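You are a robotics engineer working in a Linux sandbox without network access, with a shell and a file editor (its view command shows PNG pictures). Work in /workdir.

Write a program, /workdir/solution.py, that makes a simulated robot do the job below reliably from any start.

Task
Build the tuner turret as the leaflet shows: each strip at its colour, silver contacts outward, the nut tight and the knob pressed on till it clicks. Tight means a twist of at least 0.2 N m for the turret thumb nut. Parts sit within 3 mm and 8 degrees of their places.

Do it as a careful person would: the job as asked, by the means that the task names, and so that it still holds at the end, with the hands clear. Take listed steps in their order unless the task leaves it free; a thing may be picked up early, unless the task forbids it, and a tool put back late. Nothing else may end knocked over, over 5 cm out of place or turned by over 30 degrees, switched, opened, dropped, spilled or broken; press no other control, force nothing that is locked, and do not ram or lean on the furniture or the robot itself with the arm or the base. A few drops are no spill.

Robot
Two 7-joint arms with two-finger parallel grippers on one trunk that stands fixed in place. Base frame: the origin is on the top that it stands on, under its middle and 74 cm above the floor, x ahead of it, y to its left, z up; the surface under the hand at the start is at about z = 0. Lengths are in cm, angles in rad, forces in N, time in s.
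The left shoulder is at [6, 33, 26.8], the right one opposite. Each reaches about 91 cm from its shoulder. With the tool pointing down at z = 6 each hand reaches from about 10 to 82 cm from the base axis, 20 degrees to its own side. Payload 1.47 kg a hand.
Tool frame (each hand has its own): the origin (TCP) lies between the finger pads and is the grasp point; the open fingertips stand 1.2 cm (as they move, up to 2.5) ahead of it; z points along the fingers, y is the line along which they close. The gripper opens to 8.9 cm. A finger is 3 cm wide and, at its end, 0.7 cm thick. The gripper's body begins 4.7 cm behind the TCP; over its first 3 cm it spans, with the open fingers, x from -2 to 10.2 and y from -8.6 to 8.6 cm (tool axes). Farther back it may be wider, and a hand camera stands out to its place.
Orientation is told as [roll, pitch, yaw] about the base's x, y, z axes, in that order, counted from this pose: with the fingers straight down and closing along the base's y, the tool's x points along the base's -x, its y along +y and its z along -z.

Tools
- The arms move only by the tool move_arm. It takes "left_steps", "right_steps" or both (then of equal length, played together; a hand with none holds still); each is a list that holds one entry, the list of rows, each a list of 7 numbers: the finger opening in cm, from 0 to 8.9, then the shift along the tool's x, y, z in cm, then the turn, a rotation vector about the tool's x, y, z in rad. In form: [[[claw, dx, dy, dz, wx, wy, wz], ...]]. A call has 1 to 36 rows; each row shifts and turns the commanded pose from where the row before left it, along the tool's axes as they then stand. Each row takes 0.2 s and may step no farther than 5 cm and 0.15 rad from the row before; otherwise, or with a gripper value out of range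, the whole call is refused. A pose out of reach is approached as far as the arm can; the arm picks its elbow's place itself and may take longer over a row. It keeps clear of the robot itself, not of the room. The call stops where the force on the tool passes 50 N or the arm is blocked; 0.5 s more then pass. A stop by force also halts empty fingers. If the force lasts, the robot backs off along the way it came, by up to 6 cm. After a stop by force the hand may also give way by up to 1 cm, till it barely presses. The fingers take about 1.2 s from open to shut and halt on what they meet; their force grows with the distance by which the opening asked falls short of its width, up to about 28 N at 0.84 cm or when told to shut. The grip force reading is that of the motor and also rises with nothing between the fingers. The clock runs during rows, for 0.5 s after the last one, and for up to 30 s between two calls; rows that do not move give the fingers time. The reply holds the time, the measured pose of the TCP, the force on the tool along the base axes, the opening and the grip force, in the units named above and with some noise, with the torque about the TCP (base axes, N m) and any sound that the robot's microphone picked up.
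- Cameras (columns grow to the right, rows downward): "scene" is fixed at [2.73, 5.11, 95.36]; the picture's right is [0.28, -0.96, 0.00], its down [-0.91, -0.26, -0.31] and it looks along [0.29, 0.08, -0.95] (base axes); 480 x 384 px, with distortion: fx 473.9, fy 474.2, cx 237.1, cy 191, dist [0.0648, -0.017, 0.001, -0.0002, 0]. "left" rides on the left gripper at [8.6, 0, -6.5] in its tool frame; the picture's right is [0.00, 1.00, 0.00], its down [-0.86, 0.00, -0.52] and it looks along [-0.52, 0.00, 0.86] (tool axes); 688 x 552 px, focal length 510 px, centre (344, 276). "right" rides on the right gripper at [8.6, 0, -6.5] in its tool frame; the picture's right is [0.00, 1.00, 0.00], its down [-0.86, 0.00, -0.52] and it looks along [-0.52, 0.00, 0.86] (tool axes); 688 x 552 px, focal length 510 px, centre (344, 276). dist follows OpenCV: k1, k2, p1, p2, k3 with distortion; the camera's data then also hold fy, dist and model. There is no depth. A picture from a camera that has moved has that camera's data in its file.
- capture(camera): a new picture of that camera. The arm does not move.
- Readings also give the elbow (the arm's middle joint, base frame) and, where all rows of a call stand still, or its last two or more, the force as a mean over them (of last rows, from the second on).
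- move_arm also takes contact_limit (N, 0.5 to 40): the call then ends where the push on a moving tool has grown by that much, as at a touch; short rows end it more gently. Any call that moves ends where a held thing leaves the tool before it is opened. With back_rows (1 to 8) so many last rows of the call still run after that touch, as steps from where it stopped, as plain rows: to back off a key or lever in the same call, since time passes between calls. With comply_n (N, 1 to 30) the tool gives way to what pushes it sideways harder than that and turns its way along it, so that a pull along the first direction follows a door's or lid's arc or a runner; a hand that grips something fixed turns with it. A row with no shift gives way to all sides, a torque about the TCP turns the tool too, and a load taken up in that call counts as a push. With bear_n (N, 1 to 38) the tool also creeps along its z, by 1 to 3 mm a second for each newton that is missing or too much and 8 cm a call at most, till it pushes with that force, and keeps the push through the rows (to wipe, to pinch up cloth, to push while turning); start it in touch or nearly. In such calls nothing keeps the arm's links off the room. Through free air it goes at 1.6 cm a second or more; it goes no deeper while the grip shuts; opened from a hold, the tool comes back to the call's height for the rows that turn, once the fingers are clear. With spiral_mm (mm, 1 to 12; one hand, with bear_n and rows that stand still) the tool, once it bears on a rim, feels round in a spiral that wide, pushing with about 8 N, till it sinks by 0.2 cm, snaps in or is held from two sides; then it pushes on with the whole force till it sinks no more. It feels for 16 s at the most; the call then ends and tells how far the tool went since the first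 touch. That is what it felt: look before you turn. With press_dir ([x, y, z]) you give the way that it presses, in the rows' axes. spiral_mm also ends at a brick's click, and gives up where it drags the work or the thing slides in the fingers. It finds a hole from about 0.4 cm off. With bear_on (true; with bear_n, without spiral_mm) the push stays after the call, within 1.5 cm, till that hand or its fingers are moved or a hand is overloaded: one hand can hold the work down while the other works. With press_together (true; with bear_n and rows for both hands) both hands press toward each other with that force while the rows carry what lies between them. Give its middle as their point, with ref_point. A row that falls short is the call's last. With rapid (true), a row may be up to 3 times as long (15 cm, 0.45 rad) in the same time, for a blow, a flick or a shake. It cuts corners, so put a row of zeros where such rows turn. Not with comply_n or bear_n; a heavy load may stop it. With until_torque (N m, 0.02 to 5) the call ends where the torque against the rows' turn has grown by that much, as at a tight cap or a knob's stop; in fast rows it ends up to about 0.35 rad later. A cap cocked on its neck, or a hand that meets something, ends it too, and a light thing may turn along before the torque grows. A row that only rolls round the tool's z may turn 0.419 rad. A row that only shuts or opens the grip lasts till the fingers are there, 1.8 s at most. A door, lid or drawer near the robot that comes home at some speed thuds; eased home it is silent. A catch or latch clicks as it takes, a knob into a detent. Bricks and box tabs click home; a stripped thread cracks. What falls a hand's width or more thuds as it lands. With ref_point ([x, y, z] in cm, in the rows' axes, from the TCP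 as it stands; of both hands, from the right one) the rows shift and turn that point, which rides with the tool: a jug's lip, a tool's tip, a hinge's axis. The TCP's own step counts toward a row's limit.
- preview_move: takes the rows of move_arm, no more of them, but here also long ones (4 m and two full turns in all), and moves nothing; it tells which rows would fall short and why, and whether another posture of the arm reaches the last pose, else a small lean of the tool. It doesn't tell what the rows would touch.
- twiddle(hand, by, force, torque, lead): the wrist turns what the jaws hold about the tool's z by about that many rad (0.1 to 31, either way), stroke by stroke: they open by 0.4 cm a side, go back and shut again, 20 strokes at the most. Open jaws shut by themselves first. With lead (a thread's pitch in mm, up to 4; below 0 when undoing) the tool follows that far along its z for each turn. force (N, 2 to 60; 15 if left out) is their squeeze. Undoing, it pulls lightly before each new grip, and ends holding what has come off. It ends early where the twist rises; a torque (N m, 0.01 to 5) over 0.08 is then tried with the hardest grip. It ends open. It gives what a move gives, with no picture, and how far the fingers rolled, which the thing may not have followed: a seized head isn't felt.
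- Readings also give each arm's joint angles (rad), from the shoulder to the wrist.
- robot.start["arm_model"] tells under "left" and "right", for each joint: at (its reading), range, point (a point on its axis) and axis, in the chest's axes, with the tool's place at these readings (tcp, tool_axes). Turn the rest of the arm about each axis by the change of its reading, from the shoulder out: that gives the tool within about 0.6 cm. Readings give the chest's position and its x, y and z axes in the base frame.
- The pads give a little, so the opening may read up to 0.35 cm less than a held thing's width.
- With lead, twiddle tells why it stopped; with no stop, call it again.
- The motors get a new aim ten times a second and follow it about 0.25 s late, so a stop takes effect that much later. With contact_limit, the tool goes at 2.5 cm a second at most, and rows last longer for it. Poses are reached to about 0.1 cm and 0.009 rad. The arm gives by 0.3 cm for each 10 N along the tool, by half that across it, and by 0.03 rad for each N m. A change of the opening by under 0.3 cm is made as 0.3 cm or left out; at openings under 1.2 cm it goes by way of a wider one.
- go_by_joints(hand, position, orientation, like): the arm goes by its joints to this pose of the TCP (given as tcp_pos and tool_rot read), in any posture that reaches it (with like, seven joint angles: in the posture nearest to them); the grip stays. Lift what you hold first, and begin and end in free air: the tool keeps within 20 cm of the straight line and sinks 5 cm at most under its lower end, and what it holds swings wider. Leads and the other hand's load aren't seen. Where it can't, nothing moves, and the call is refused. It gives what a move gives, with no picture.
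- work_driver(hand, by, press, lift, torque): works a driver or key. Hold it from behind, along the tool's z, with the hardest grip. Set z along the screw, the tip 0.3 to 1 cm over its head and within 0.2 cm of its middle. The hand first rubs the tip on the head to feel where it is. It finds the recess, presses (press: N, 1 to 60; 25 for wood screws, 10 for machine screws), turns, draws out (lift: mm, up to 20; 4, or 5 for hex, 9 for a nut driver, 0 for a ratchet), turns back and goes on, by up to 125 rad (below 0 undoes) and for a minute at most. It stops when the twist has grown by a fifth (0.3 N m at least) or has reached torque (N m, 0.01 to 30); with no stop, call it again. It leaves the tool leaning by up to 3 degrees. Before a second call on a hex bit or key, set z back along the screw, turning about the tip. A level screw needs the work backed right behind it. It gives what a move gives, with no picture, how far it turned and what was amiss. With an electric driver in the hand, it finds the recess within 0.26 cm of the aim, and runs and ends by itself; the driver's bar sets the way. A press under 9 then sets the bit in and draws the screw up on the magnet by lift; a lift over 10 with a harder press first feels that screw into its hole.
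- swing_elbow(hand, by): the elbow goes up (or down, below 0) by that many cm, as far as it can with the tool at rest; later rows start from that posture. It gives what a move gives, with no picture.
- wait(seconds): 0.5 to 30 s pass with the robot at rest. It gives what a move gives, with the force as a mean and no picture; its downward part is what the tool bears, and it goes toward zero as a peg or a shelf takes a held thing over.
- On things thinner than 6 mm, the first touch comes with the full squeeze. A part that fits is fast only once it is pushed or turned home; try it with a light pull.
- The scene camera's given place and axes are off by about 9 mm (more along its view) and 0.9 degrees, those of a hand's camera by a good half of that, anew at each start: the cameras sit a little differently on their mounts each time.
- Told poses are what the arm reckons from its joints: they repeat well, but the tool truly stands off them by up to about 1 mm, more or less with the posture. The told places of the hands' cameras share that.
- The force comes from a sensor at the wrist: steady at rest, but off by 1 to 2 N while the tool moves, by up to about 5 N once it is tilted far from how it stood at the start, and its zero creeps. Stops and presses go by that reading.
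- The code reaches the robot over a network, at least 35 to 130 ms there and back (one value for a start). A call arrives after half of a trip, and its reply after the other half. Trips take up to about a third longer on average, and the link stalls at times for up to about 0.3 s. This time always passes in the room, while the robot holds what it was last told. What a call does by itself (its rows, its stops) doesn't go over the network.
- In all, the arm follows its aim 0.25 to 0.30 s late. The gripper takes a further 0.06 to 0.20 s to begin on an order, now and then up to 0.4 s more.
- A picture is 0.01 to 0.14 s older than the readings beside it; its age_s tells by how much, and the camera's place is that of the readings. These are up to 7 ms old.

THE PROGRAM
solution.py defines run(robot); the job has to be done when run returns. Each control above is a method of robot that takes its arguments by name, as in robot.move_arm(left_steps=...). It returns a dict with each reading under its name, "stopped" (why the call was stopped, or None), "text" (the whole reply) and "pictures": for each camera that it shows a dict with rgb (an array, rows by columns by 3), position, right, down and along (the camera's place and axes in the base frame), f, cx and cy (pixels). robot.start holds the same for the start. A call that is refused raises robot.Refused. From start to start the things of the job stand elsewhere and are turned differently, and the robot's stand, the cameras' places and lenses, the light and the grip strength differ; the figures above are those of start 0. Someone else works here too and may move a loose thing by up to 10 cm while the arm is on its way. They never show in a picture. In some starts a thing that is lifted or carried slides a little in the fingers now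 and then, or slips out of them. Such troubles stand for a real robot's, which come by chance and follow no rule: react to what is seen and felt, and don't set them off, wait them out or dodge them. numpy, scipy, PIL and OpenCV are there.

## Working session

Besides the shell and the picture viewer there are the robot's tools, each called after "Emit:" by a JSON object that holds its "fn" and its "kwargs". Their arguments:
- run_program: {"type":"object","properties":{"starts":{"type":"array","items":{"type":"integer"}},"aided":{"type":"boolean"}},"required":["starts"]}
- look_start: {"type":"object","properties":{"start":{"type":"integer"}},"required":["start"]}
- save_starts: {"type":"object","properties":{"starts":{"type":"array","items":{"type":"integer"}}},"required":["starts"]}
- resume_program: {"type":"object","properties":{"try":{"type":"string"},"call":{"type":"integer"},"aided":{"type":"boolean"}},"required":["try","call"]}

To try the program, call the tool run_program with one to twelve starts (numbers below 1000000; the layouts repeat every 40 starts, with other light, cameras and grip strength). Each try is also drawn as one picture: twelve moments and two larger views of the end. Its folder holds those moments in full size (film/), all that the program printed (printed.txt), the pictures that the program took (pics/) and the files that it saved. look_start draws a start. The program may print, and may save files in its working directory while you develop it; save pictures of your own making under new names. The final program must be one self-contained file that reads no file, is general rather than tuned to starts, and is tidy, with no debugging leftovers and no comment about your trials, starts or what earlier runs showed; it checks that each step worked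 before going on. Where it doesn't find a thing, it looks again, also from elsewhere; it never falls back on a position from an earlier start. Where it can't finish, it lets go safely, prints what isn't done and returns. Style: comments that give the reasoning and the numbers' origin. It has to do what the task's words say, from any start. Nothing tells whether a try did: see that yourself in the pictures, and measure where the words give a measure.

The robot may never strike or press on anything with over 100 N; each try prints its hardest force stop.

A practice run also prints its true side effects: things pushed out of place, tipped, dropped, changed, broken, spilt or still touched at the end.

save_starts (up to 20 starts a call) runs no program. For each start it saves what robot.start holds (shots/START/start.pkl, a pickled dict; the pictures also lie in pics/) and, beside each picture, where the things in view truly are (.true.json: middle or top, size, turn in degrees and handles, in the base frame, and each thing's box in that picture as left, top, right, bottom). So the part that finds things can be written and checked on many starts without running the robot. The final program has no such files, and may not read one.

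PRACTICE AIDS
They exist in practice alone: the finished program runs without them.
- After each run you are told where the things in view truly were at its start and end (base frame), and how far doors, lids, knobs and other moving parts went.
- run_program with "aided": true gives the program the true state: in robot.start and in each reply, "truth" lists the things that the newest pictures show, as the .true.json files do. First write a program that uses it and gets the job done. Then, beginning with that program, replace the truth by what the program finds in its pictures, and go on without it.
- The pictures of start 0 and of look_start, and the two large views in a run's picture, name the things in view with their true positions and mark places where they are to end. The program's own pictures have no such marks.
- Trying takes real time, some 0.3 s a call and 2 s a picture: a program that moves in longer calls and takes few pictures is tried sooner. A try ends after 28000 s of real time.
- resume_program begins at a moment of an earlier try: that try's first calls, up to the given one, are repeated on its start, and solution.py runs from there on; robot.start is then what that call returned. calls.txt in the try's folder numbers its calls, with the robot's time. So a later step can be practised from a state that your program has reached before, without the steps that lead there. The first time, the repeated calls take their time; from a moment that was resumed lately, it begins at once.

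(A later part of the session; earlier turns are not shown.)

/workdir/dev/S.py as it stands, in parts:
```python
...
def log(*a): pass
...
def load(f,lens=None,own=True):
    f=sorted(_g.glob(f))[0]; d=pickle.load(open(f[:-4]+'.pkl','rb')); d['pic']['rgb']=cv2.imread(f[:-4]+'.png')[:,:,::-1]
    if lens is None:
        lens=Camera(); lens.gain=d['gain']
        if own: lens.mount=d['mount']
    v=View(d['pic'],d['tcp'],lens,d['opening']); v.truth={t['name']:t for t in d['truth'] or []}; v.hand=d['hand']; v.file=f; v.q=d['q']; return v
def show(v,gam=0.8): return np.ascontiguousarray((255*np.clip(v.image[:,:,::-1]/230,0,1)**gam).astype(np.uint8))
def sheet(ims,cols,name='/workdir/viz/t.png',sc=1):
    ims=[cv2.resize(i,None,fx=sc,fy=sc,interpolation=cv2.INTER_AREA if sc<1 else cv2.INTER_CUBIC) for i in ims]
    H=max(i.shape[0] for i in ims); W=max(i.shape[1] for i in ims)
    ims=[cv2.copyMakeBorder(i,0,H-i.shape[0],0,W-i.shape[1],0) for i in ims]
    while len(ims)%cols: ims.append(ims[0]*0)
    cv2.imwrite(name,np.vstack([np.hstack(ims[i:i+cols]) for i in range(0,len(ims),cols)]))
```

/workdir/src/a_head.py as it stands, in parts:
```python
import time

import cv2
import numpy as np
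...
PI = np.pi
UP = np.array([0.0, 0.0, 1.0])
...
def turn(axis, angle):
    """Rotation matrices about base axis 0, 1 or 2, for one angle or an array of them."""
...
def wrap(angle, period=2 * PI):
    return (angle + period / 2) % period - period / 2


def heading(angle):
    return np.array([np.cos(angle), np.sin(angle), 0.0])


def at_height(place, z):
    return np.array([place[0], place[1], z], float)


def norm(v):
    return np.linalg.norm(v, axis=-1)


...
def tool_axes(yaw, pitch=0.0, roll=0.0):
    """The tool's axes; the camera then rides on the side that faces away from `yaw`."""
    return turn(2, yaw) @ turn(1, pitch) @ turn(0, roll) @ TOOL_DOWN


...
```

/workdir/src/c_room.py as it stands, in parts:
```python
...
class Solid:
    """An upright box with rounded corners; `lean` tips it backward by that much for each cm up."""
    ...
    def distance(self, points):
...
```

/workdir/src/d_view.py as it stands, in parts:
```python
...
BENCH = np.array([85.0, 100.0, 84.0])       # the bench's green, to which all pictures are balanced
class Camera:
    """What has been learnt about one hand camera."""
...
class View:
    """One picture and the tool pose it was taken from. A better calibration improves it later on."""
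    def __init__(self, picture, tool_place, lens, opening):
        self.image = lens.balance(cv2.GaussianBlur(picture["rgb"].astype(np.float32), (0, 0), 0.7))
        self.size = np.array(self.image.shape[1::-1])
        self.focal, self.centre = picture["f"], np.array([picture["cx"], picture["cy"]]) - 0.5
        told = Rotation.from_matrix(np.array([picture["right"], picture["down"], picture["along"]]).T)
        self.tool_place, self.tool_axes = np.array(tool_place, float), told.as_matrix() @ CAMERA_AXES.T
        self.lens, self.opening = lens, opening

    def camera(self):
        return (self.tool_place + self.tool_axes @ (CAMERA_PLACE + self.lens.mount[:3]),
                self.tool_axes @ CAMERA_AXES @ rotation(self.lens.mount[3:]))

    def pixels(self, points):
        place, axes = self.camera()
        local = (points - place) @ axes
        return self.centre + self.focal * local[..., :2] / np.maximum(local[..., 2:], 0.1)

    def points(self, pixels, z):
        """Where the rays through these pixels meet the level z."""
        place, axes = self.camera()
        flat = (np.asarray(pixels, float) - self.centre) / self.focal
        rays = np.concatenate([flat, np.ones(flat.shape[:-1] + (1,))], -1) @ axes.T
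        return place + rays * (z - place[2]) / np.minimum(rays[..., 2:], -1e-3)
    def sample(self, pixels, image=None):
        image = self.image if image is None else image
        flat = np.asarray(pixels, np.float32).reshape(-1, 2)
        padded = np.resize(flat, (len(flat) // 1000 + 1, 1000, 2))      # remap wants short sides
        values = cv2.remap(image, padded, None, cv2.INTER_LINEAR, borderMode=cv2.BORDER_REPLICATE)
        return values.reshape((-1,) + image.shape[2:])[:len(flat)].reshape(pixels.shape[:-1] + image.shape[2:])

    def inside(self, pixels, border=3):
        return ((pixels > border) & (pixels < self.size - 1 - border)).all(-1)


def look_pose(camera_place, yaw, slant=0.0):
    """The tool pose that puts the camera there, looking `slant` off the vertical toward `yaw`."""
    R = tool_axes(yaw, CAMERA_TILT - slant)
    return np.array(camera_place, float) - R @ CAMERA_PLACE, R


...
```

View /workdir/viz/t.png

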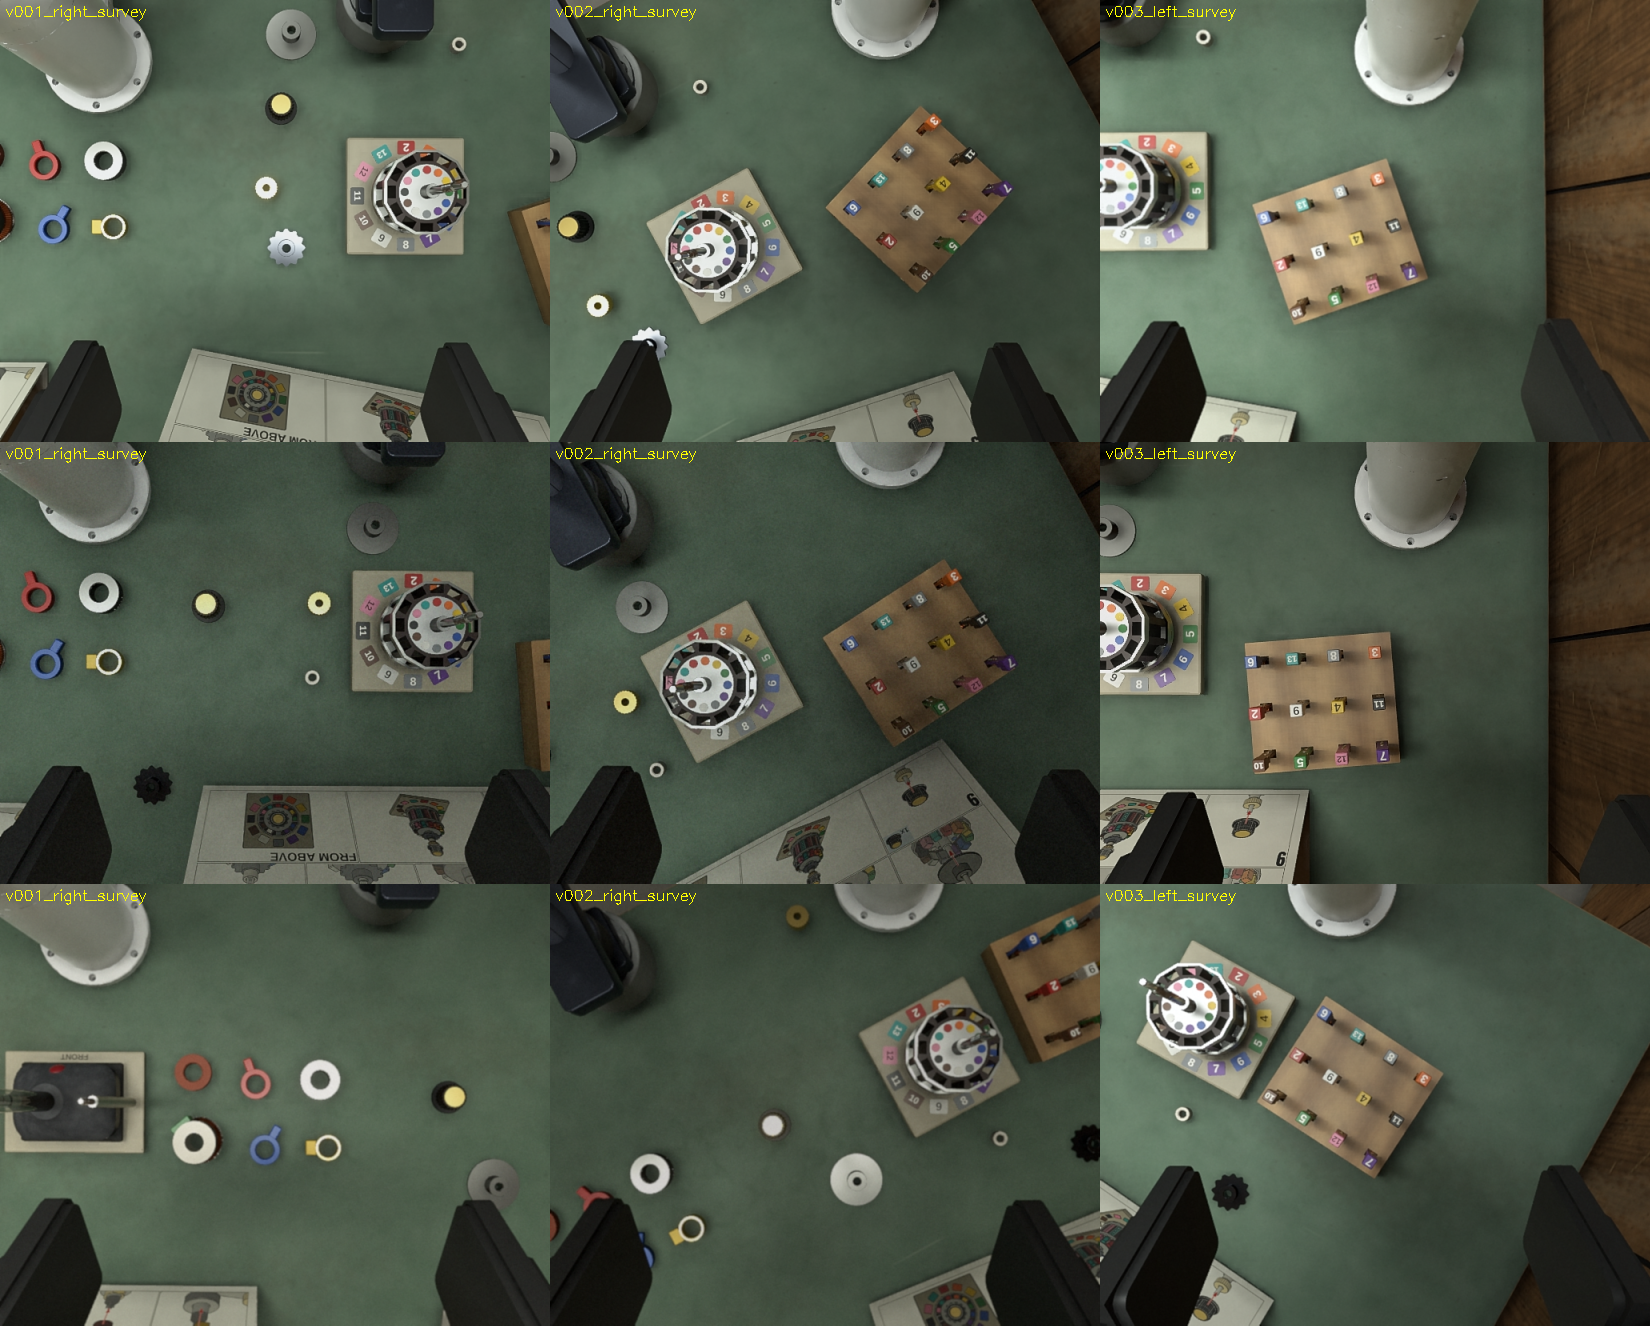

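```bash
cd /workdir; python - <<'E'
s=open('src/d_view.py').read()
s=s.replace('''        self.lens, self.opening = lens, opening

''','''        self.lens, self.opening = lens, opening

    @cached_property
    def tint(self):
        """log(green / red) and log(green / blue) of each pixel, which shadows leave as they are."""
        logs = np.log(cv2.GaussianBlur(self.image, (0, 0), 0.6) + 3)
        return logs[..., 1:2] - logs[..., ::2]

    @cached_property
    def bench(self):
        """1 where the bare bench shows, else 0."""
        off = self.tint - np.log(BENCH[1] / BENCH[::2]) + 0.006
        return ((np.abs(off.sum(-1)) < 0.13) & (np.abs(off[..., 0] - off[..., 1]) < 0.13)
                & (self.image[..., 1] > 28) & (self.image[..., 1] < 190)).astype(np.float32)

''')
open('src/d_view.py','w').write(s)
s=open('src/a_head.py').read()
s=s.replace("import time\n","import time\nfrom functools import cached_property\n")
open('src/a_head.py','w').write(s)
E
cat > /tmp/t.py <<'E'
exec(open('/workdir/dev/S.py').read())
ims=[]
for f in sorted(_g.glob('/workdir/runs/015*/v*.png'))[::2]:
    v=load(f); im=show(v); im[v.bench>0]=(90,0,90); ims.append(im)
sheet(ims,3,sc=0.8)
E
python /tmp/t.py
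```

```text
(no output)
```

View /workdir/viz/t.png

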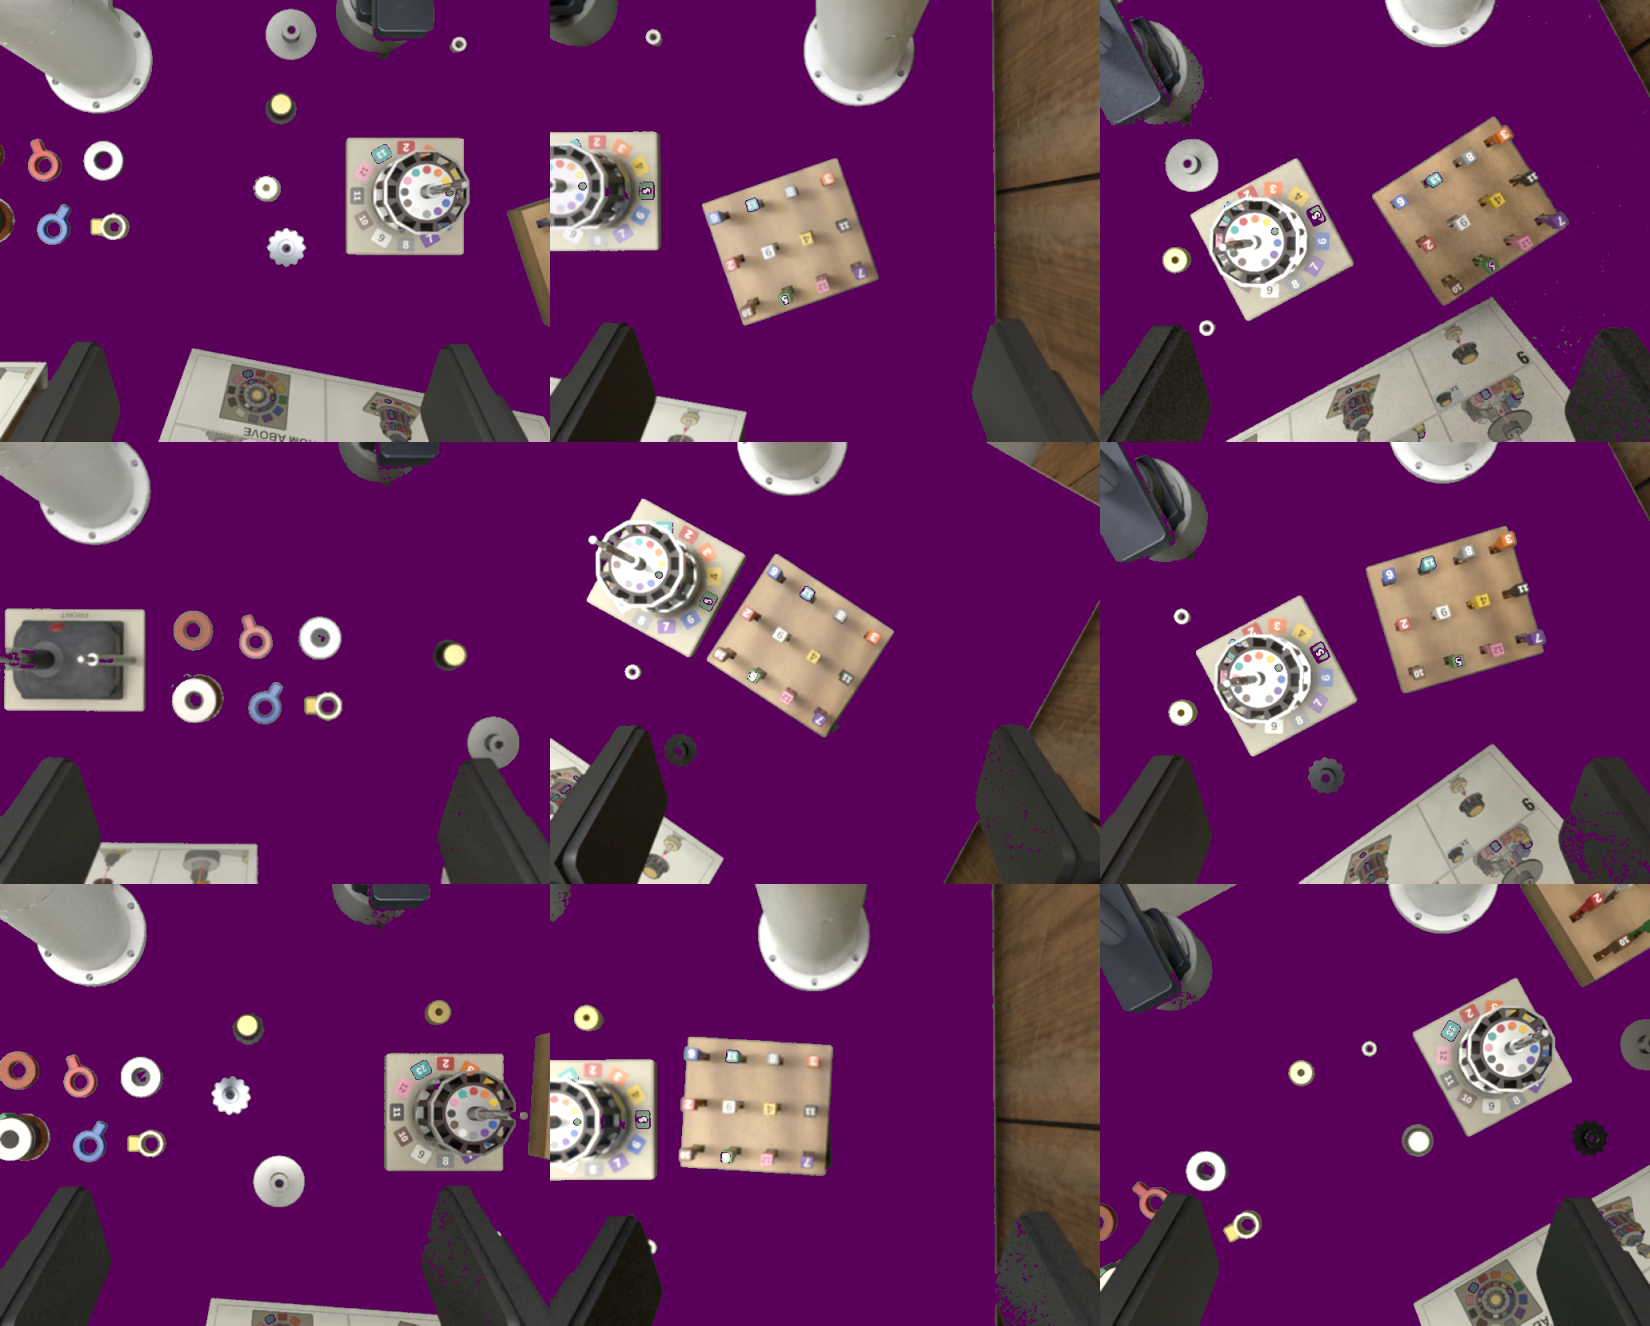

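```bash
cd /workdir; python -c "
import pickle;print({k:round(float(v),3) for k,v in pickle.load(open('dev/par_drum.pkl','rb')).items()})"
python - <<'E'
s=open('/workdir/src/d_view.py').read()
s=s.replace('''    def camera(self):''','''    @cached_property
    def fingers(self):
        """1 where the hand's own fingers fill the picture."""
        mask = np.zeros(self.image.shape[:2], np.uint8)
        w, tip = self.opening / 2, np.interp(self.opening, [3, 6, 7.5, 8.9], [2.5, 2.15, 1.8, 1.2])
        # Half the width, outer side, rear and front of the pad, of its backing and of the knuckle.
        for half, outer, rear, front in ((1.55, 0.8, -5.6, 0.1), (0.9, 1.55, -6.0, -0.8), (1.6, 2.6, -7.0, -4.3)):
            for side in (1, -1):
                box = np.array([(x, side * (w + y), tip + z) for x in (-half, half)
                                for y in (-0.03, outer) for z in (rear, front)])
                corners = self.pixels(self.tool_place + box @ self.tool_axes.T)
                cv2.fillConvexPoly(mask, cv2.convexHull(np.round(corners).astype(np.int32)), 1)
        # Before the calibration the fingers may show 30 pixels off.
        return cv2.dilate(mask, np.ones((5, 5) if self.lens.mount.any() else (61, 61), np.uint8))

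    def camera(self):''')
s=s.replace('''    def inside(self, pixels, border=3):
        return ((pixels > border) & (pixels < self.size - 1 - border)).all(-1)
''','''    def shows(self, pixels):
        """Which of these pixels lie in the picture and beside the fingers."""
        return ((pixels > 3) & (pixels < self.size - 4)).all(-1) & (self.sample(pixels, self.fingers) == 0)

    def edges(self, pixels, normals, reach):
        """How far along each normal the likeliest edge lies, how strong it is and whether there is one."""
        steps = np.arange(-reach - 1, reach + 1.01, 0.5)
        across = pixels[:, None] + normals[:, None] * steps[:, None]
        sideways = normals[:, None, ::-1] * [-1, 1]
        profile = sum(self.sample(across + k * sideways) for k in (-1, 0, 1)) / 3
        slope, steps = norm(profile[:, 2:] - profile[:, :-2]), steps[1:-1]
        best = (slope * np.exp(-0.5 * (steps / reach) ** 2))[:, 1:-1].argmax(1) + 1
        before, peak, after = (slope[np.arange(len(best)), best + k] for k in (-1, 0, 1))
        offset = steps[best] + 0.25 * (before - after) / np.minimum(before - 2 * peak + after, -1e-6)
        return offset, peak, (peak >= before) & (peak >= after) & (peak > 4)
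''')
s=s.replace('''def look_pose(''','''def edge_pixels(view, points, tangents):
    pixels = view.pixels(points)
    along = view.pixels(points + 0.01 * tangents) - pixels
    return pixels, along[..., ::-1] * [1, -1] / (norm(along)[..., None] + 1e-12)


def fit(views, model, guess, reaches=(6, 4, 2.5, 2), doubt=None):
    """Adjusts a model's numbers till its edges lie on those in the pictures.

    model(numbers, view) gives edge points, their tangents and which of them nothing hides; `doubt`
    is how far each number may be from its guess. Returns the numbers and the share of the edge
    points in sight that were met to within a pixel."""
    guess = numbers = np.array(guess, float)
    for reach in reaches:
        marks, in_sight = [], 0
        for view in views:
            points, tangents, free = model(numbers, view)
            pixels, normals = edge_pixels(view, points, tangents)
            offset, _, found = view.edges(pixels, normals, reach)
            free = free & view.shows(pixels)
            in_sight += free.sum()
            use = free & found
            marks.append((use, normals[use], (pixels + normals * offset[:, None])[use]))
        if sum(use.sum() for use, _, _ in marks) < 12:
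            return numbers, 0.0

        def misses(trial):
            return np.concatenate([((view.pixels(model(trial, view)[0][use]) - marked) * normals).sum(1)
                                   for view, (use, normals, marked) in zip(views, marks)])

        def residuals(trial):
            miss, scale = misses(trial), max(0.4, reach / 5)
            soft = np.sign(miss) * scale * np.sqrt(np.log1p((miss / scale) ** 2))   # stray edges count little
            return soft if doubt is None else np.r_[soft, (trial - guess) / doubt]

        numbers = least_squares(residuals, numbers, x_scale="jac", max_nfev=8).x
    return numbers, (np.abs(misses(numbers)) < 1.0).sum() / in_sight


def sweep(view, points, tangents, shifts):
    """For each shift of these edge points, how well they lie on edges in the picture (0 to 1)."""
    pixels, normals = edge_pixels(view, points + shifts[:, None], tangents)
    slope = norm(view.sample(pixels + normals) - view.sample(pixels - normals))
    shown = view.shows(pixels)
    return (shown * slope / (slope + 15)).sum(1) / np.maximum(shown.sum(1), 0.4 * len(points))


def grid(reach, step):
    """Shifts along the bench that fill a square."""
    ticks = np.arange(-round(reach / step), round(reach / step) + 1) * step
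    return np.stack(np.broadcast_arrays(ticks[:, None], ticks[None], 0.0), -1)


def circle(radius, z, count, x=0.0):
    angles = np.arange(count) * 2 * PI / count
    out = np.c_[np.cos(angles), np.sin(angles), np.zeros(count)]
    return radius * out + [x, 0, z], np.cross(UP, out)


def line(start, end, count):
    start, end = np.array(start, float), np.array(end, float)
    share = (np.arange(count) + 1.0)[:, None] / (count + 1)
    return start + share * (end - start), np.tile((end - start) / norm(end - start), (count, 1))


def rectangle(x, y, z, half_x, half_y, count):
    corners = [(x + a * half_x, y + b * half_y, z) for a, b in ((-1, -1), (1, -1), (1, 1), (-1, 1))]
    return joined(*(line(corners[k - 1], corners[k], count) for k in range(4)))


def joined(*outlines):
    return tuple(np.vstack(arrays) for arrays in zip(*outlines))


def placed(outline, place, R):
    return outline[0] @ R.T + place, outline[1] @ R.T


def hidden(points, eye, centre, cylinders):
    """Which points upright cylinders (radius, low, high) about `centre` hide from the eye."""
    ray = eye - points
    nearest = ((centre[:2] - points[..., :2]) * ray[..., :2]).sum(-1) / (norm(ray[..., :2]) ** 2 + 1e-9)
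    result = np.zeros(points.shape[:-1], bool)
    for radius, low, high in cylinders:
        enter, leave = (np.clip((centre[2] + z - points[..., 2]) / ray[..., 2], 0, 1) for z in (low, high))
        closest = points[..., :2] + np.clip(nearest, enter, leave)[..., None] * ray[..., :2]
        result |= (leave > enter + 1e-4) & (norm(closest - centre[:2]) < radius)
    return result


def look_pose(''')
open('/workdir/src/d_view.py','w').write(s)
E
cat >> dev/S.py <<'E'
def old(f,lens):
    f=sorted(_g.glob(f))[0]; d=pickle.load(open(f,'rb')); v=View(d,d['tcp'],lens,d['open']); v.file=f; return v
def overlay(v,X,free=None,box=None,sc=3,gam=0.7,col=(0,255,0)):
    px=v.pixels(X); ok=v.shows(px)&(True if free is None else free); px=px[ok]
    if box is None:
        c=(px.min(0)+px.max(0))/2; h=(px.max(0)-px.min(0)).max()/2+12; box=(c[0],c[1],h)
    if sc>20: sc=sc/(2*box[2])
    n=int(round(2*box[2]*sc)); M=np.array([[sc,0,n/2-sc*box[0]],[0,sc,n/2-sc*box[1]]])
    im=cv2.warpAffine(show(v,gam),M,(n,n),flags=cv2.INTER_CUBIC)
    for p in px@M[:,:2].T+M[:,2]: cv2.circle(im,tuple(np.round(p*8).astype(int)),8,col,-1,cv2.LINE_AA,3)
    return im
E
cat > /tmp/t.py <<'E'
exec(open('/workdir/dev/S.py').read())
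np.set_printoptions(precision=3)
L=Camera(); L.mount[0]=1e-6
SL=[turn(2,PI-k*PI/6) for k in range(12)]
def drum(g):
    one=joined(circle(g[0],g[1],12,g[2]),rectangle(g[3],0,g[4],0.8,1.0,3),rectangle(3.5,0,7.85,0.44,0.64,2))
    return joined(*(placed(one,0,R) for R in SL))
G=[0.4,7.88,2.2,5.6,1.35]
V=[old(f'/workdir/runs/{n}*.pkl',L) for n in('005_start0/v009','005_start0/v010','011_start0/v002','011_start0/v003','011_start0/v012','011_start0/v006','012_start0/v008','012_start0/v009')]
def model(p,v):
    L.mount[:]=p[3:9]; c=np.array([p[0],p[1],0]); X,T=placed(drum(G),c,turn(2,p[2]))
    cyl=[(4.6,1.5,7.6),(0.75,7.9,9.7),(0.5,7.9,16.3)]+([] if '005_' in v.file else [(3.1,9.6,10.0)])
    return X,T,~hidden(X,v.camera()[0],c,cyl)
p=np.array([27,8,0,-0.1,0.45,0,0,0,0.])
for r in((14,10,6),(6,4,3,2)): p,s=fit(V,model,p,r,doubt=np.array([1,1,.1,.5,.5,.5,.01,.01,.01])); print(p,s)
pickle.dump(p[3:],open('/workdir/dev/mount0R.pkl','wb'))
ims=[]
for v in V[:6]:
    X,T,f=model(p,v); im=overlay(v,X,f,box=(344,276,276),sc=1.1); 
    m=cv2.warpAffine(v.fingers,np.array([[1.1,0,303.5-1.1*344],[0,1.1,303.5-1.1*276]]),im.shape[:2]); im[cv2.Canny(m*255,50,100)>0]=(0,0,255); ims.append(im)
sheet(ims,3)
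E
python /tmp/t.py
```

```text
{'h0': 0.307, 'h1': 0.219, 'h2': -0.695, 'h3': -0.005, 'h4': -0.01, 'h5': -0.0, 'h6': 0.0, 'x': 27.072, 'y': 8.019, 'yaw': -0.002, 'dr': 2.211, 'dz': 7.896, 'drho': 0.412, 'pr': 5.602, 'pz': 1.365, 'ph': 0.805, 'pw': 1.009, 'slots': 1.0, 'sr': 3.513, 'sh': 0.439, 'sw': 0.642, 'sz': 7.846, 'or': 4.25, 'disc': 2.769}
[27.036  7.864 -0.017 -1.03   0.401 -0.295  0.061 -0.001  0.002] 0.34860248447204967
[27.036  7.858 -0.019 -1.055  0.402 -0.29   0.062 -0.001  0.003] 0.36985236985236986
```

View /workdir/viz/t.png

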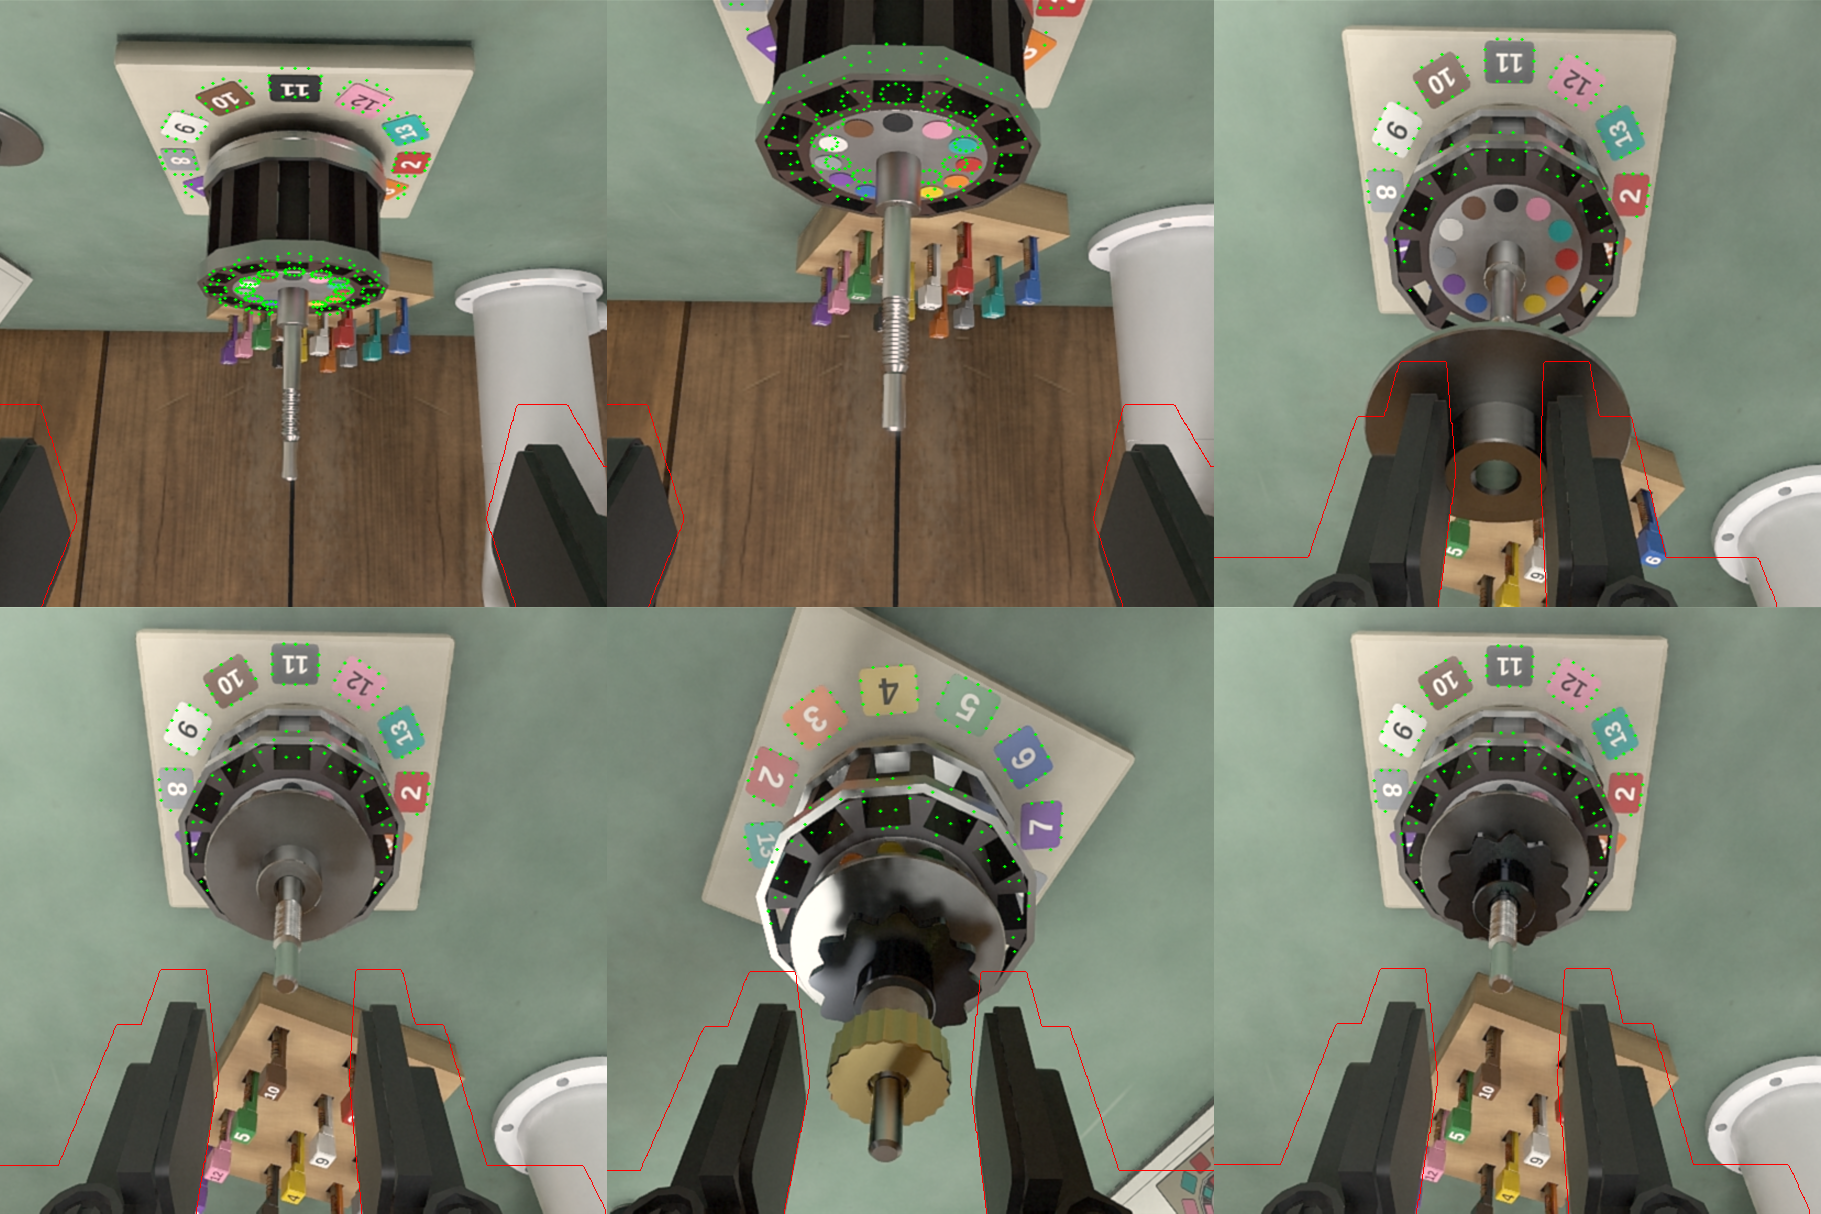

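```bash
cd /workdir; cat > src/e_find.py <<'E'
# ---------------------------------------------------------------------------------------------
# The things of the job and how they are found. Sizes were measured in close pictures.
# ---------------------------------------------------------------------------------------------

# Channels 2 to 13, as they follow each other clockwise round the drum.
COLOURS = {"red": (190, 45, 45), "orange": (225, 120, 35), "yellow": (225, 195, 45), "green": (45, 140, 65),
           "blue": (40, 85, 190), "purple": (115, 55, 165), "grey": (135, 140, 145), "white": (230, 230, 225),
           "brown": (105, 65, 40), "black": (30, 30, 32), "pink": (230, 130, 175), "teal": (35, 160, 160)}
STRIPS = list(COLOURS)
SLOT_ANGLES = -np.arange(12) * PI / 6       # from the red slot, whose direction is the drum's yaw
DOTS, PATCHES = (2.2, 7.88), (5.6, 1.35)    # radius and height of the drum's two rings of colours
DRUM_TOP, SPINDLE_TOP = 7.85, 16.2
DRUM_BODY = [(4.55, 1.5, 7.6), (0.75, 7.9, 9.7), (0.48, 7.9, 16.3)]
_SECTOR = joined(circle(0.41, DOTS[1], 12, DOTS[0]), rectangle(PATCHES[0], 0, PATCHES[1], 0.805, 1.005, 3),
                 rectangle(3.51, 0, DRUM_TOP, 0.44, 0.64, 2))
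DRUM_EDGES = joined(*(placed(_SECTOR, 0, R) for R in turn(2, SLOT_ANGLES)))

# The part of the bench that the arms can work on, as a map with squares of MAP_STEP.
MAP_STEP = 0.2
MAP = grid(60, MAP_STEP)[125:475] + [30, 20, 0]


def hue(rgb):
    """Two numbers for a colour's hue and strength; glare, which adds white, hardly turns them."""
    rgb = np.asarray(rgb, np.float32)
    red, green, blue = rgb[..., 0], rgb[..., 1], rgb[..., 2]
    return np.stack([red - green, 0.58 * (red + green) - 1.15 * blue], -1) / (rgb.mean(-1, keepdims=True) + 40)


def ring_scores(view, area, ring, yaws):
    """How well a ring of the twelve colours fits at each yaw and each square of a map."""
    radius, z = ring
    pixels = view.pixels(area + z * UP)
    seen = cv2.blur(hue(view.sample(pixels)) * view.shows(pixels)[..., None], (3, 3))
    power = (seen ** 2).sum(-1)
    wanted = hue(list(COLOURS.values()))
    wanted = (wanted - wanted.mean(0)) / np.linalg.norm(wanted - wanted.mean(0))
    step, scores = area[1, 0, 0] - area[0, 0, 0], []
    for yaw in yaws:
        match, total = 0, 0.1
        for colour, angle in zip(wanted, yaw + SLOT_ANGLES):
            shift = tuple(-np.round(radius * heading(angle)[:2] / step).astype(int))
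            match, total = match + np.roll(seen @ colour, shift, (0, 1)), total + np.roll(power, shift, (0, 1))
        scores.append(np.maximum(match / np.sqrt(total), 0))
    return np.array(scores, np.float32)


def find_drum(views):
    """The drum's rough place and yaw, or None. Both rings have to agree: the leaflet shows one, too."""
    yaws, total = np.arange(36) * PI / 18, 0
    for view in views:
        dots, patches = (np.array([cv2.dilate(s, np.ones((7, 7))) for s in ring_scores(view, MAP, ring, yaws)])
                         for ring in (DOTS, PATCHES))
        total = total + (dots * patches) ** 2
    total = np.array([cv2.blur(s, (7, 7)) for s in total])
    k, i, j = np.unravel_index(total.argmax(), total.shape)
    log("drum score", total.max())
    return np.r_[MAP[i, j, :2], yaws[k]] if total.max() > 0.12 else None


def drum_model(drum, view, cover=()):
    centre = at_height(drum, 0)
    points, tangents = placed(DRUM_EDGES, centre, turn(2, drum[2]))
    return points, tangents, ~hidden(points, view.camera()[0], centre, DRUM_BODY + list(cover))


def calibrate(views, drum):
    """Finds how a hand's camera sits, and the drum's exact pose, from views all round the drum."""
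    lens, doubt = views[0].lens, np.array([2, 2, 0.2, 0.5, 0.5, 0.5, 0.01, 0.01, 0.01])
    area, sightings = grid(9, 0.1) + at_height(drum, 0), []
    for view in views:
        for ring in (DOTS, PATCHES):
            scores = cv2.GaussianBlur(ring_scores(view, area, ring, [drum[2]])[0], (0, 0), 2)[65:-65, 65:-65]
            if scores.max() > 0.55:
                peak = scores > scores.max() - 0.05
                sightings.append((view, ring[1], view.pixels(area[65:-65, 65:-65][peak].mean(0) + ring[1] * UP)))

    def centre_misses(numbers):
        lens.mount = numbers[3:]
        misses = [(view.pixels(at_height(numbers, z)) - pixel) / 2 for view, z, pixel in sightings]
        return np.concatenate(misses + [(numbers - np.r_[drum, np.zeros(6)]) / doubt])

    def model(numbers, view):
        lens.mount = numbers[3:]
        return drum_model(numbers, view)

    numbers = least_squares(centre_misses, np.r_[drum, np.zeros(6)], loss="soft_l1").x
    log("coarse calibration", len(sightings), numbers)
    # The centres say little of the yaw; the edges do, once it is within about two degrees.
    numbers[2] = max(drum[2] + np.arange(-8, 9) * 0.02, key=lambda yaw: sum(
        sweep(view, *model(np.r_[numbers[:2], yaw, numbers[3:]], view)[:2], np.zeros((1, 3)))[0] for view in views))
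    numbers, support = fit(views, model, numbers, (8, 6, 4, 2.5, 2), doubt)
    lens.mount = numbers[3:]
    log("calibration", numbers.round(3).tolist(), support)
    return numbers[:3], support


def bench_map(views):
    """Which squares of the map some view shows as bare bench, and which as paper."""
    bare = paper = False
    for view in views:
        pixels = view.pixels(MAP)
        shown, colour = view.shows(pixels), view.sample(pixels)
        bare = bare | (shown & (view.sample(pixels, view.bench) > 0.5))
        paper = paper | (shown & (colour.min(-1) > 75) & (norm(hue(colour)) < 0.2))
    bare = cv2.medianBlur(bare.astype(np.uint8), 3) > 0
    return bare, paper & ~bare


def map_values(image, points):
    index = np.round((points[..., :2] - MAP[0, 0, :2]) / MAP_STEP).astype(int)
    return image[np.clip(index[..., 0], 0, image.shape[0] - 1), np.clip(index[..., 1], 0, image.shape[1] - 1)]


def find_leaflets(bare, paper):
    """The leaflets that stand at the back of the bench, as solids, from their bottom edges."""
    paper, found = paper.copy(), []
    depth, along = np.arange(33, 62, 0.4), np.arange(-70, 70, 0.5)
    for _ in range(2):
        best = 0, None, None
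        for yaw in np.arange(-0.6, 0.61, 0.02):
            R = turn(2, yaw)
            edge = np.stack(np.broadcast_arrays(depth[:, None], along[None], 0.0), -1) @ R.T + [0, 10, 0]
            hits = (map_values(bare, edge - 0.5 * R[:, 0]) & map_values(paper, edge + 0.5 * R[:, 0])
                    & ~map_values(bare, edge + 7 * R[:, 0]) & (edge[..., 0] > 32))
            k = hits.sum(1).argmax()
            if hits[k].sum() > best[0]:
                best = hits[k].sum(), yaw, edge[k], hits[k]
        if best[0] < (24 if not found else 8):
            break
        _, yaw, edge, hits = best
        # It may go on wherever the bench behind that line wasn't seen to be bare.
        piece = np.cumsum(map_values(bare, edge + 1.5 * heading(yaw)))
        ends = edge[piece == np.bincount(piece[hits]).argmax()][[0, -1]]
        solid = Solid(ends.mean(0) + 15 * heading(yaw), 27.0, half=(15, norm(ends[1] - ends[0]) / 2 + 1), yaw=yaw, lean=0.42)
        if solid.half[1] < 12:
            paper &= solid.distance(MAP) > 2
            continue
        found.append(solid)
        paper &= solid.distance(MAP) > 2
    return found


# The strips stand in a block, 3 by 4. In their own frame x points to the contacts and z up.
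BLOCK_TOP, BLOCK_HALF, HEAD_TOP = 3.0, (7.0, 7.8), 7.3
SOCKETS = np.array([(x, y, 0.0) for x in (-5, 0, 5) for y in (-6, -2, 2, 6)])


def find_block(views, wall):
    """The block's rough place and yaw (either way round), or None: the one wooden thing on the bench."""
    best = None
    for view in views:
        pixels = view.pixels(MAP + BLOCK_TOP * UP)
        tint, light = view.sample(pixels, view.tint), view.sample(pixels)[..., 1]
        wood = view.shows(pixels) & (tint[..., 0] < -0.14) & (tint[..., 1] > 0.12) & (light > 30) & (MAP[..., 1] < wall - 2)
        wood = cv2.morphologyEx(wood.astype(np.uint8), cv2.MORPH_OPEN, np.ones((3, 3)))
        wood = cv2.morphologyEx(wood, cv2.MORPH_CLOSE, np.ones((7, 7)))
        for contour in cv2.findContours(wood, cv2.RETR_EXTERNAL, cv2.CHAIN_APPROX_SIMPLE)[0]:
            (j, i), sides, angle = cv2.minAreaRect(contour)
            short, long = np.sort(sides) * MAP_STEP
            filled = cv2.contourArea(contour) * MAP_STEP ** 2 / (short * long + 1e-6)
            misfit = abs(short - 2 * BLOCK_HALF[0]) + abs(long - 2 * BLOCK_HALF[1])
            if filled > 0.8 and misfit < 4 and (best is None or misfit < best[0]):
                best = misfit, view, MAP[0, 0] + np.array([i, j, 0]) * MAP_STEP, -np.radians(angle)
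    if best is None:
        return None
    _, view, centre, yaw = best
    return align_block(view, np.r_[centre[:2], yaw], (0, PI / 2))


def block_edges(filled):
    heads = [rectangle(x, y, HEAD_TOP, 0.57, 0.57, 3) for x, y, _ in SOCKETS[filled]]
    return joined(rectangle(0, 0, BLOCK_TOP, *BLOCK_HALF, 14), *heads)


def align_block(view, block, turns=(0,), filled=slice(None)):
    """The pose near `block` at which the block's rim and the strips' heads best meet the picture's edges."""
    edges, best = block_edges(filled), (0, block)
    for reach, step, yaws in ((1.5, 0.15, np.add.outer(turns, np.arange(-3, 4) * 0.02).ravel()),
                              (0.16, 0.04, np.arange(-3, 4) * 0.005)):
        start, shifts, best = best[1], grid(reach, step).reshape(-1, 3), (0, best[1])
        for yaw in yaws:
            scores = sweep(view, *placed(edges, at_height(start, 0), turn(2, start[2] + yaw)), shifts)
            if scores.max() > best[0]:
                best = scores.max(), start + shifts[scores.argmax()] + [0, 0, yaw]
    log("block score", best[0])
    return best[1]


class Part:
    """A round part, as upright cylinders (radius, low, high), and how it is handled."""

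    def __init__(self, name, body, bore, width, tips, seat):
        self.name, self.body, self.bore = name, body, bore
        self.width = width      # across the part where the fingers take it
        self.tips = tips        # height of the fingertips over its underside
        self.seat = seat        # height of its underside in the finished turret
        self.radius, self.height = body[0][0], body[-1][2]


PLATE = Part("retaining plate", [(3.0, 0, 0.25), (1.1, 0.25, 1.4)], 0.43, 2.15, 0.45, 9.7)
STAR = Part("detent star", [(2.0, 0, 0.25), (0.93, 0.25, 1.2)], 0.43, 1.85, 0.45, 11.0)
COLLAR = Part("nylon collar", [(0.8, 0, 1.0)], 0.43, 1.55, 0.25, 12.2)
NUT = Part("thumb nut", [(1.3, 0, 1.0)], 0.4, 2.6, 0.3, 13.2)
KNOB = Part("knob", [(1.9, 0, 0.25), (1.47, 0.25, 2.0)], 0.0, 2.9, 0.7, 14.8)
PARTS = [PLATE, STAR, COLLAR, NUT, KNOB]


def teeth(view, place):
    """How strongly the outline round this place has the star's twelve teeth, and where one points."""
    points = np.array([circle(radius, 0.15, 144)[0] for radius in (1.92, 2.0, 2.08)]) + at_height(place, 0)
    wave = np.fft.rfft(1 - view.sample(view.pixels(points), view.bench).mean(0))[12] / 72
    return abs(wave), -np.angle(wave) / 12


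def match_part(view, part, place):
    """Slides the part's outline over the bench near `place`: the best score (up to 1) and where."""
    step, centre = 0.07, at_height(place, 0)
    near, eye = grid(part.radius + 1.2, step) + centre, view.camera()[0]
    slack = 0.22 if part is STAR else 0.06 + norm(eye - centre) / view.focal / 2
    inner, outer, around = (hidden(near, eye, centre, [(r + more, low, high) for r, low, high in part.body])
                            for more in (-slack, slack, slack + 0.45))
    inner &= ~hidden(near, eye, centre, [(part.bore + 0.1, 0, part.height)]) if part.radius > 1 and part.bore else True
    rim = inner & ~hidden(near, eye, centre, [(r - slack - 0.3, low, high) for r, low, high in part.body])
    pixels = view.pixels(grid(part.radius + 1.9, step) + centre)
    bench = np.where(view.shows(pixels), view.sample(pixels, view.bench), 0.5).astype(np.float32)
    in_rim, in_core, beside = (cv2.matchTemplate(bench, mask.astype(np.float32) / max(mask.sum(), 1), cv2.TM_CCORR)
                               for mask in (rim, inner, around & ~outer))
    scores = beside - in_rim - 2 * in_core * (part is not COLLAR)
    peak = np.argwhere(scores > scores.max() - 0.015).mean(0)
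    place = centre[:2] + (peak - (np.array(scores.shape) - 1) / 2) * step
    score, toothed = scores.max(), teeth(view, place)[0]
    if part is STAR:
        score -= 2 * max(0, 0.3 - toothed)
    if part is KNOB:
        score -= 2 * max(0, toothed - 0.12)
    return score, place


def spot_parts(view, parts=PARTS):
    """All that looks like one of these parts in a view, as (score, part, place)."""
    pixels = view.pixels(MAP + 0.5 * UP)
    bench = np.where(view.shows(pixels), view.sample(pixels, view.bench), 0.5).astype(np.float32)
    found = []
    for part in parts:
        radius = norm(grid(part.radius + 1.2, MAP_STEP))
        inside, around = (radius < part.radius) & (radius > part.bore), radius > part.radius + 0.4
        around &= radius < part.radius + 1.2
        scores = cv2.filter2D(bench, -1, around / around.sum() - inside / inside.sum())
        for i, j in np.argwhere((scores > 0.42) & (scores == cv2.dilate(scores, np.ones((11, 11))))):
            score, place = match_part(view, part, MAP[i, j])
            if score > 0.3:
                found.append((score, part, place))
    return found
E
cat > /tmp/t.py <<'E'
exec(open('/workdir/dev/S.py').read())
def log(*a): print(*a)
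ims=[]
for d in sorted(_g.glob('/workdir/runs/015*')):
    V=[load(f) for f in sorted(_g.glob(d+'/v*.png'))]; T={}
    for v in V: T.update(v.truth)
    t=time.time(); dr=find_drum(V); t1=time.time()-t; wall=dr[1]+46
    bl=find_block(V,wall); tc=np.mean([t['centre'] for n,t in T.items() if 'strip' in n],0)
    print(d,dr,round(t1,1),bl,tc,wrap(np.radians(T['red channel strip']['yaw'])-PI/2-bl[2],PI))
    bare,paper=bench_map(V); L=find_leaflets(bare,paper); print([(s.place,s.half) for s in L])
    im=np.dstack([bare*90,bare*90+paper*200,paper*200]).astype(np.uint8)
    for s in L: im[np.abs(s.distance(MAP))<0.2]=(0,0,255)
    ims.append(im)
    F=sorted([(s,p.name,xy,k) for k,v in enumerate(V) for s,p,xy in spot_parts(v)],key=lambda a:(a[1],-a[0]))
    for P in PARTS: print('   ',P.name,[t['centre'][:2] for n,t in T.items() if P.name.split()[-1] in n],*[f"{s:.2f}@{xy}" for s,n,xy,k in F if n==P.name])
sheet(ims,3)
E
time python /tmp/t.py
```

```text
drum score 1.4303802
block score 0.7638229370117188
/workdir/runs/015_start1 [23.    2.6   3.14] 2.8 [28.46 24.73  0.33] [28.07 25.09  3.9 ] 0.0050311107733227445
[(array([59.48, -4.61,  0.  ]), array([15., 22.]))]Traceback (most recent call last):
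  File "/tmp/t.py", line 14, in <module>
    F=sorted([(s,p.name,xy,k) for k,v in enumerate(V) for s,p,xy in spot_parts(v)],key=lambda a:(a[1],-a[0]))
                                                                    ~~~~~~~~~~^^^
  File "/workdir/src/e_find.py", line 251, in spot_parts
    score, place = match_part(view, part, MAP[i, j])
                   ~~~~~~~~~~^^^^^^^^^^^^^^^^^^^^^^^
  File "/workdir/src/e_find.py", line 227, in match_part
    in_rim, in_core, beside = (cv2.matchTemplate(bench, mask.astype(np.float32) / max(mask.sum(), 1), cv2.TM_CCORR)
    ^^^^^^^^^^^^^^^^^^^^^^^
  File "/workdir/src/e_find.py", line 227, in <genexpr>
    in_rim, in_core, beside = (cv2.matchTemplate(bench, mask.astype(np.float32) / max(mask.sum(), 1), cv2.TM_CCORR)
                               ~~~~~~~~~~~~~~~~~^^^^^^^^^^^^^^^^^^^^^^^^^^^^^^^^^^^^^^^^^^^^^^^^^^^^^^^^^^^^^^^^^^^
cv2.error: OpenCV(4.12.0) /io/opencv/modules/imgproc/src/templmatch.cpp:1168: error: (-215:Assertion failed) (depth == CV_8U || depth == CV_32F) && type == _templ.type() && _img.dims() <= 2 in function 'matchTemplate'


real	0m5.304s
user	0m4.988s
sys	0m0.399s
```

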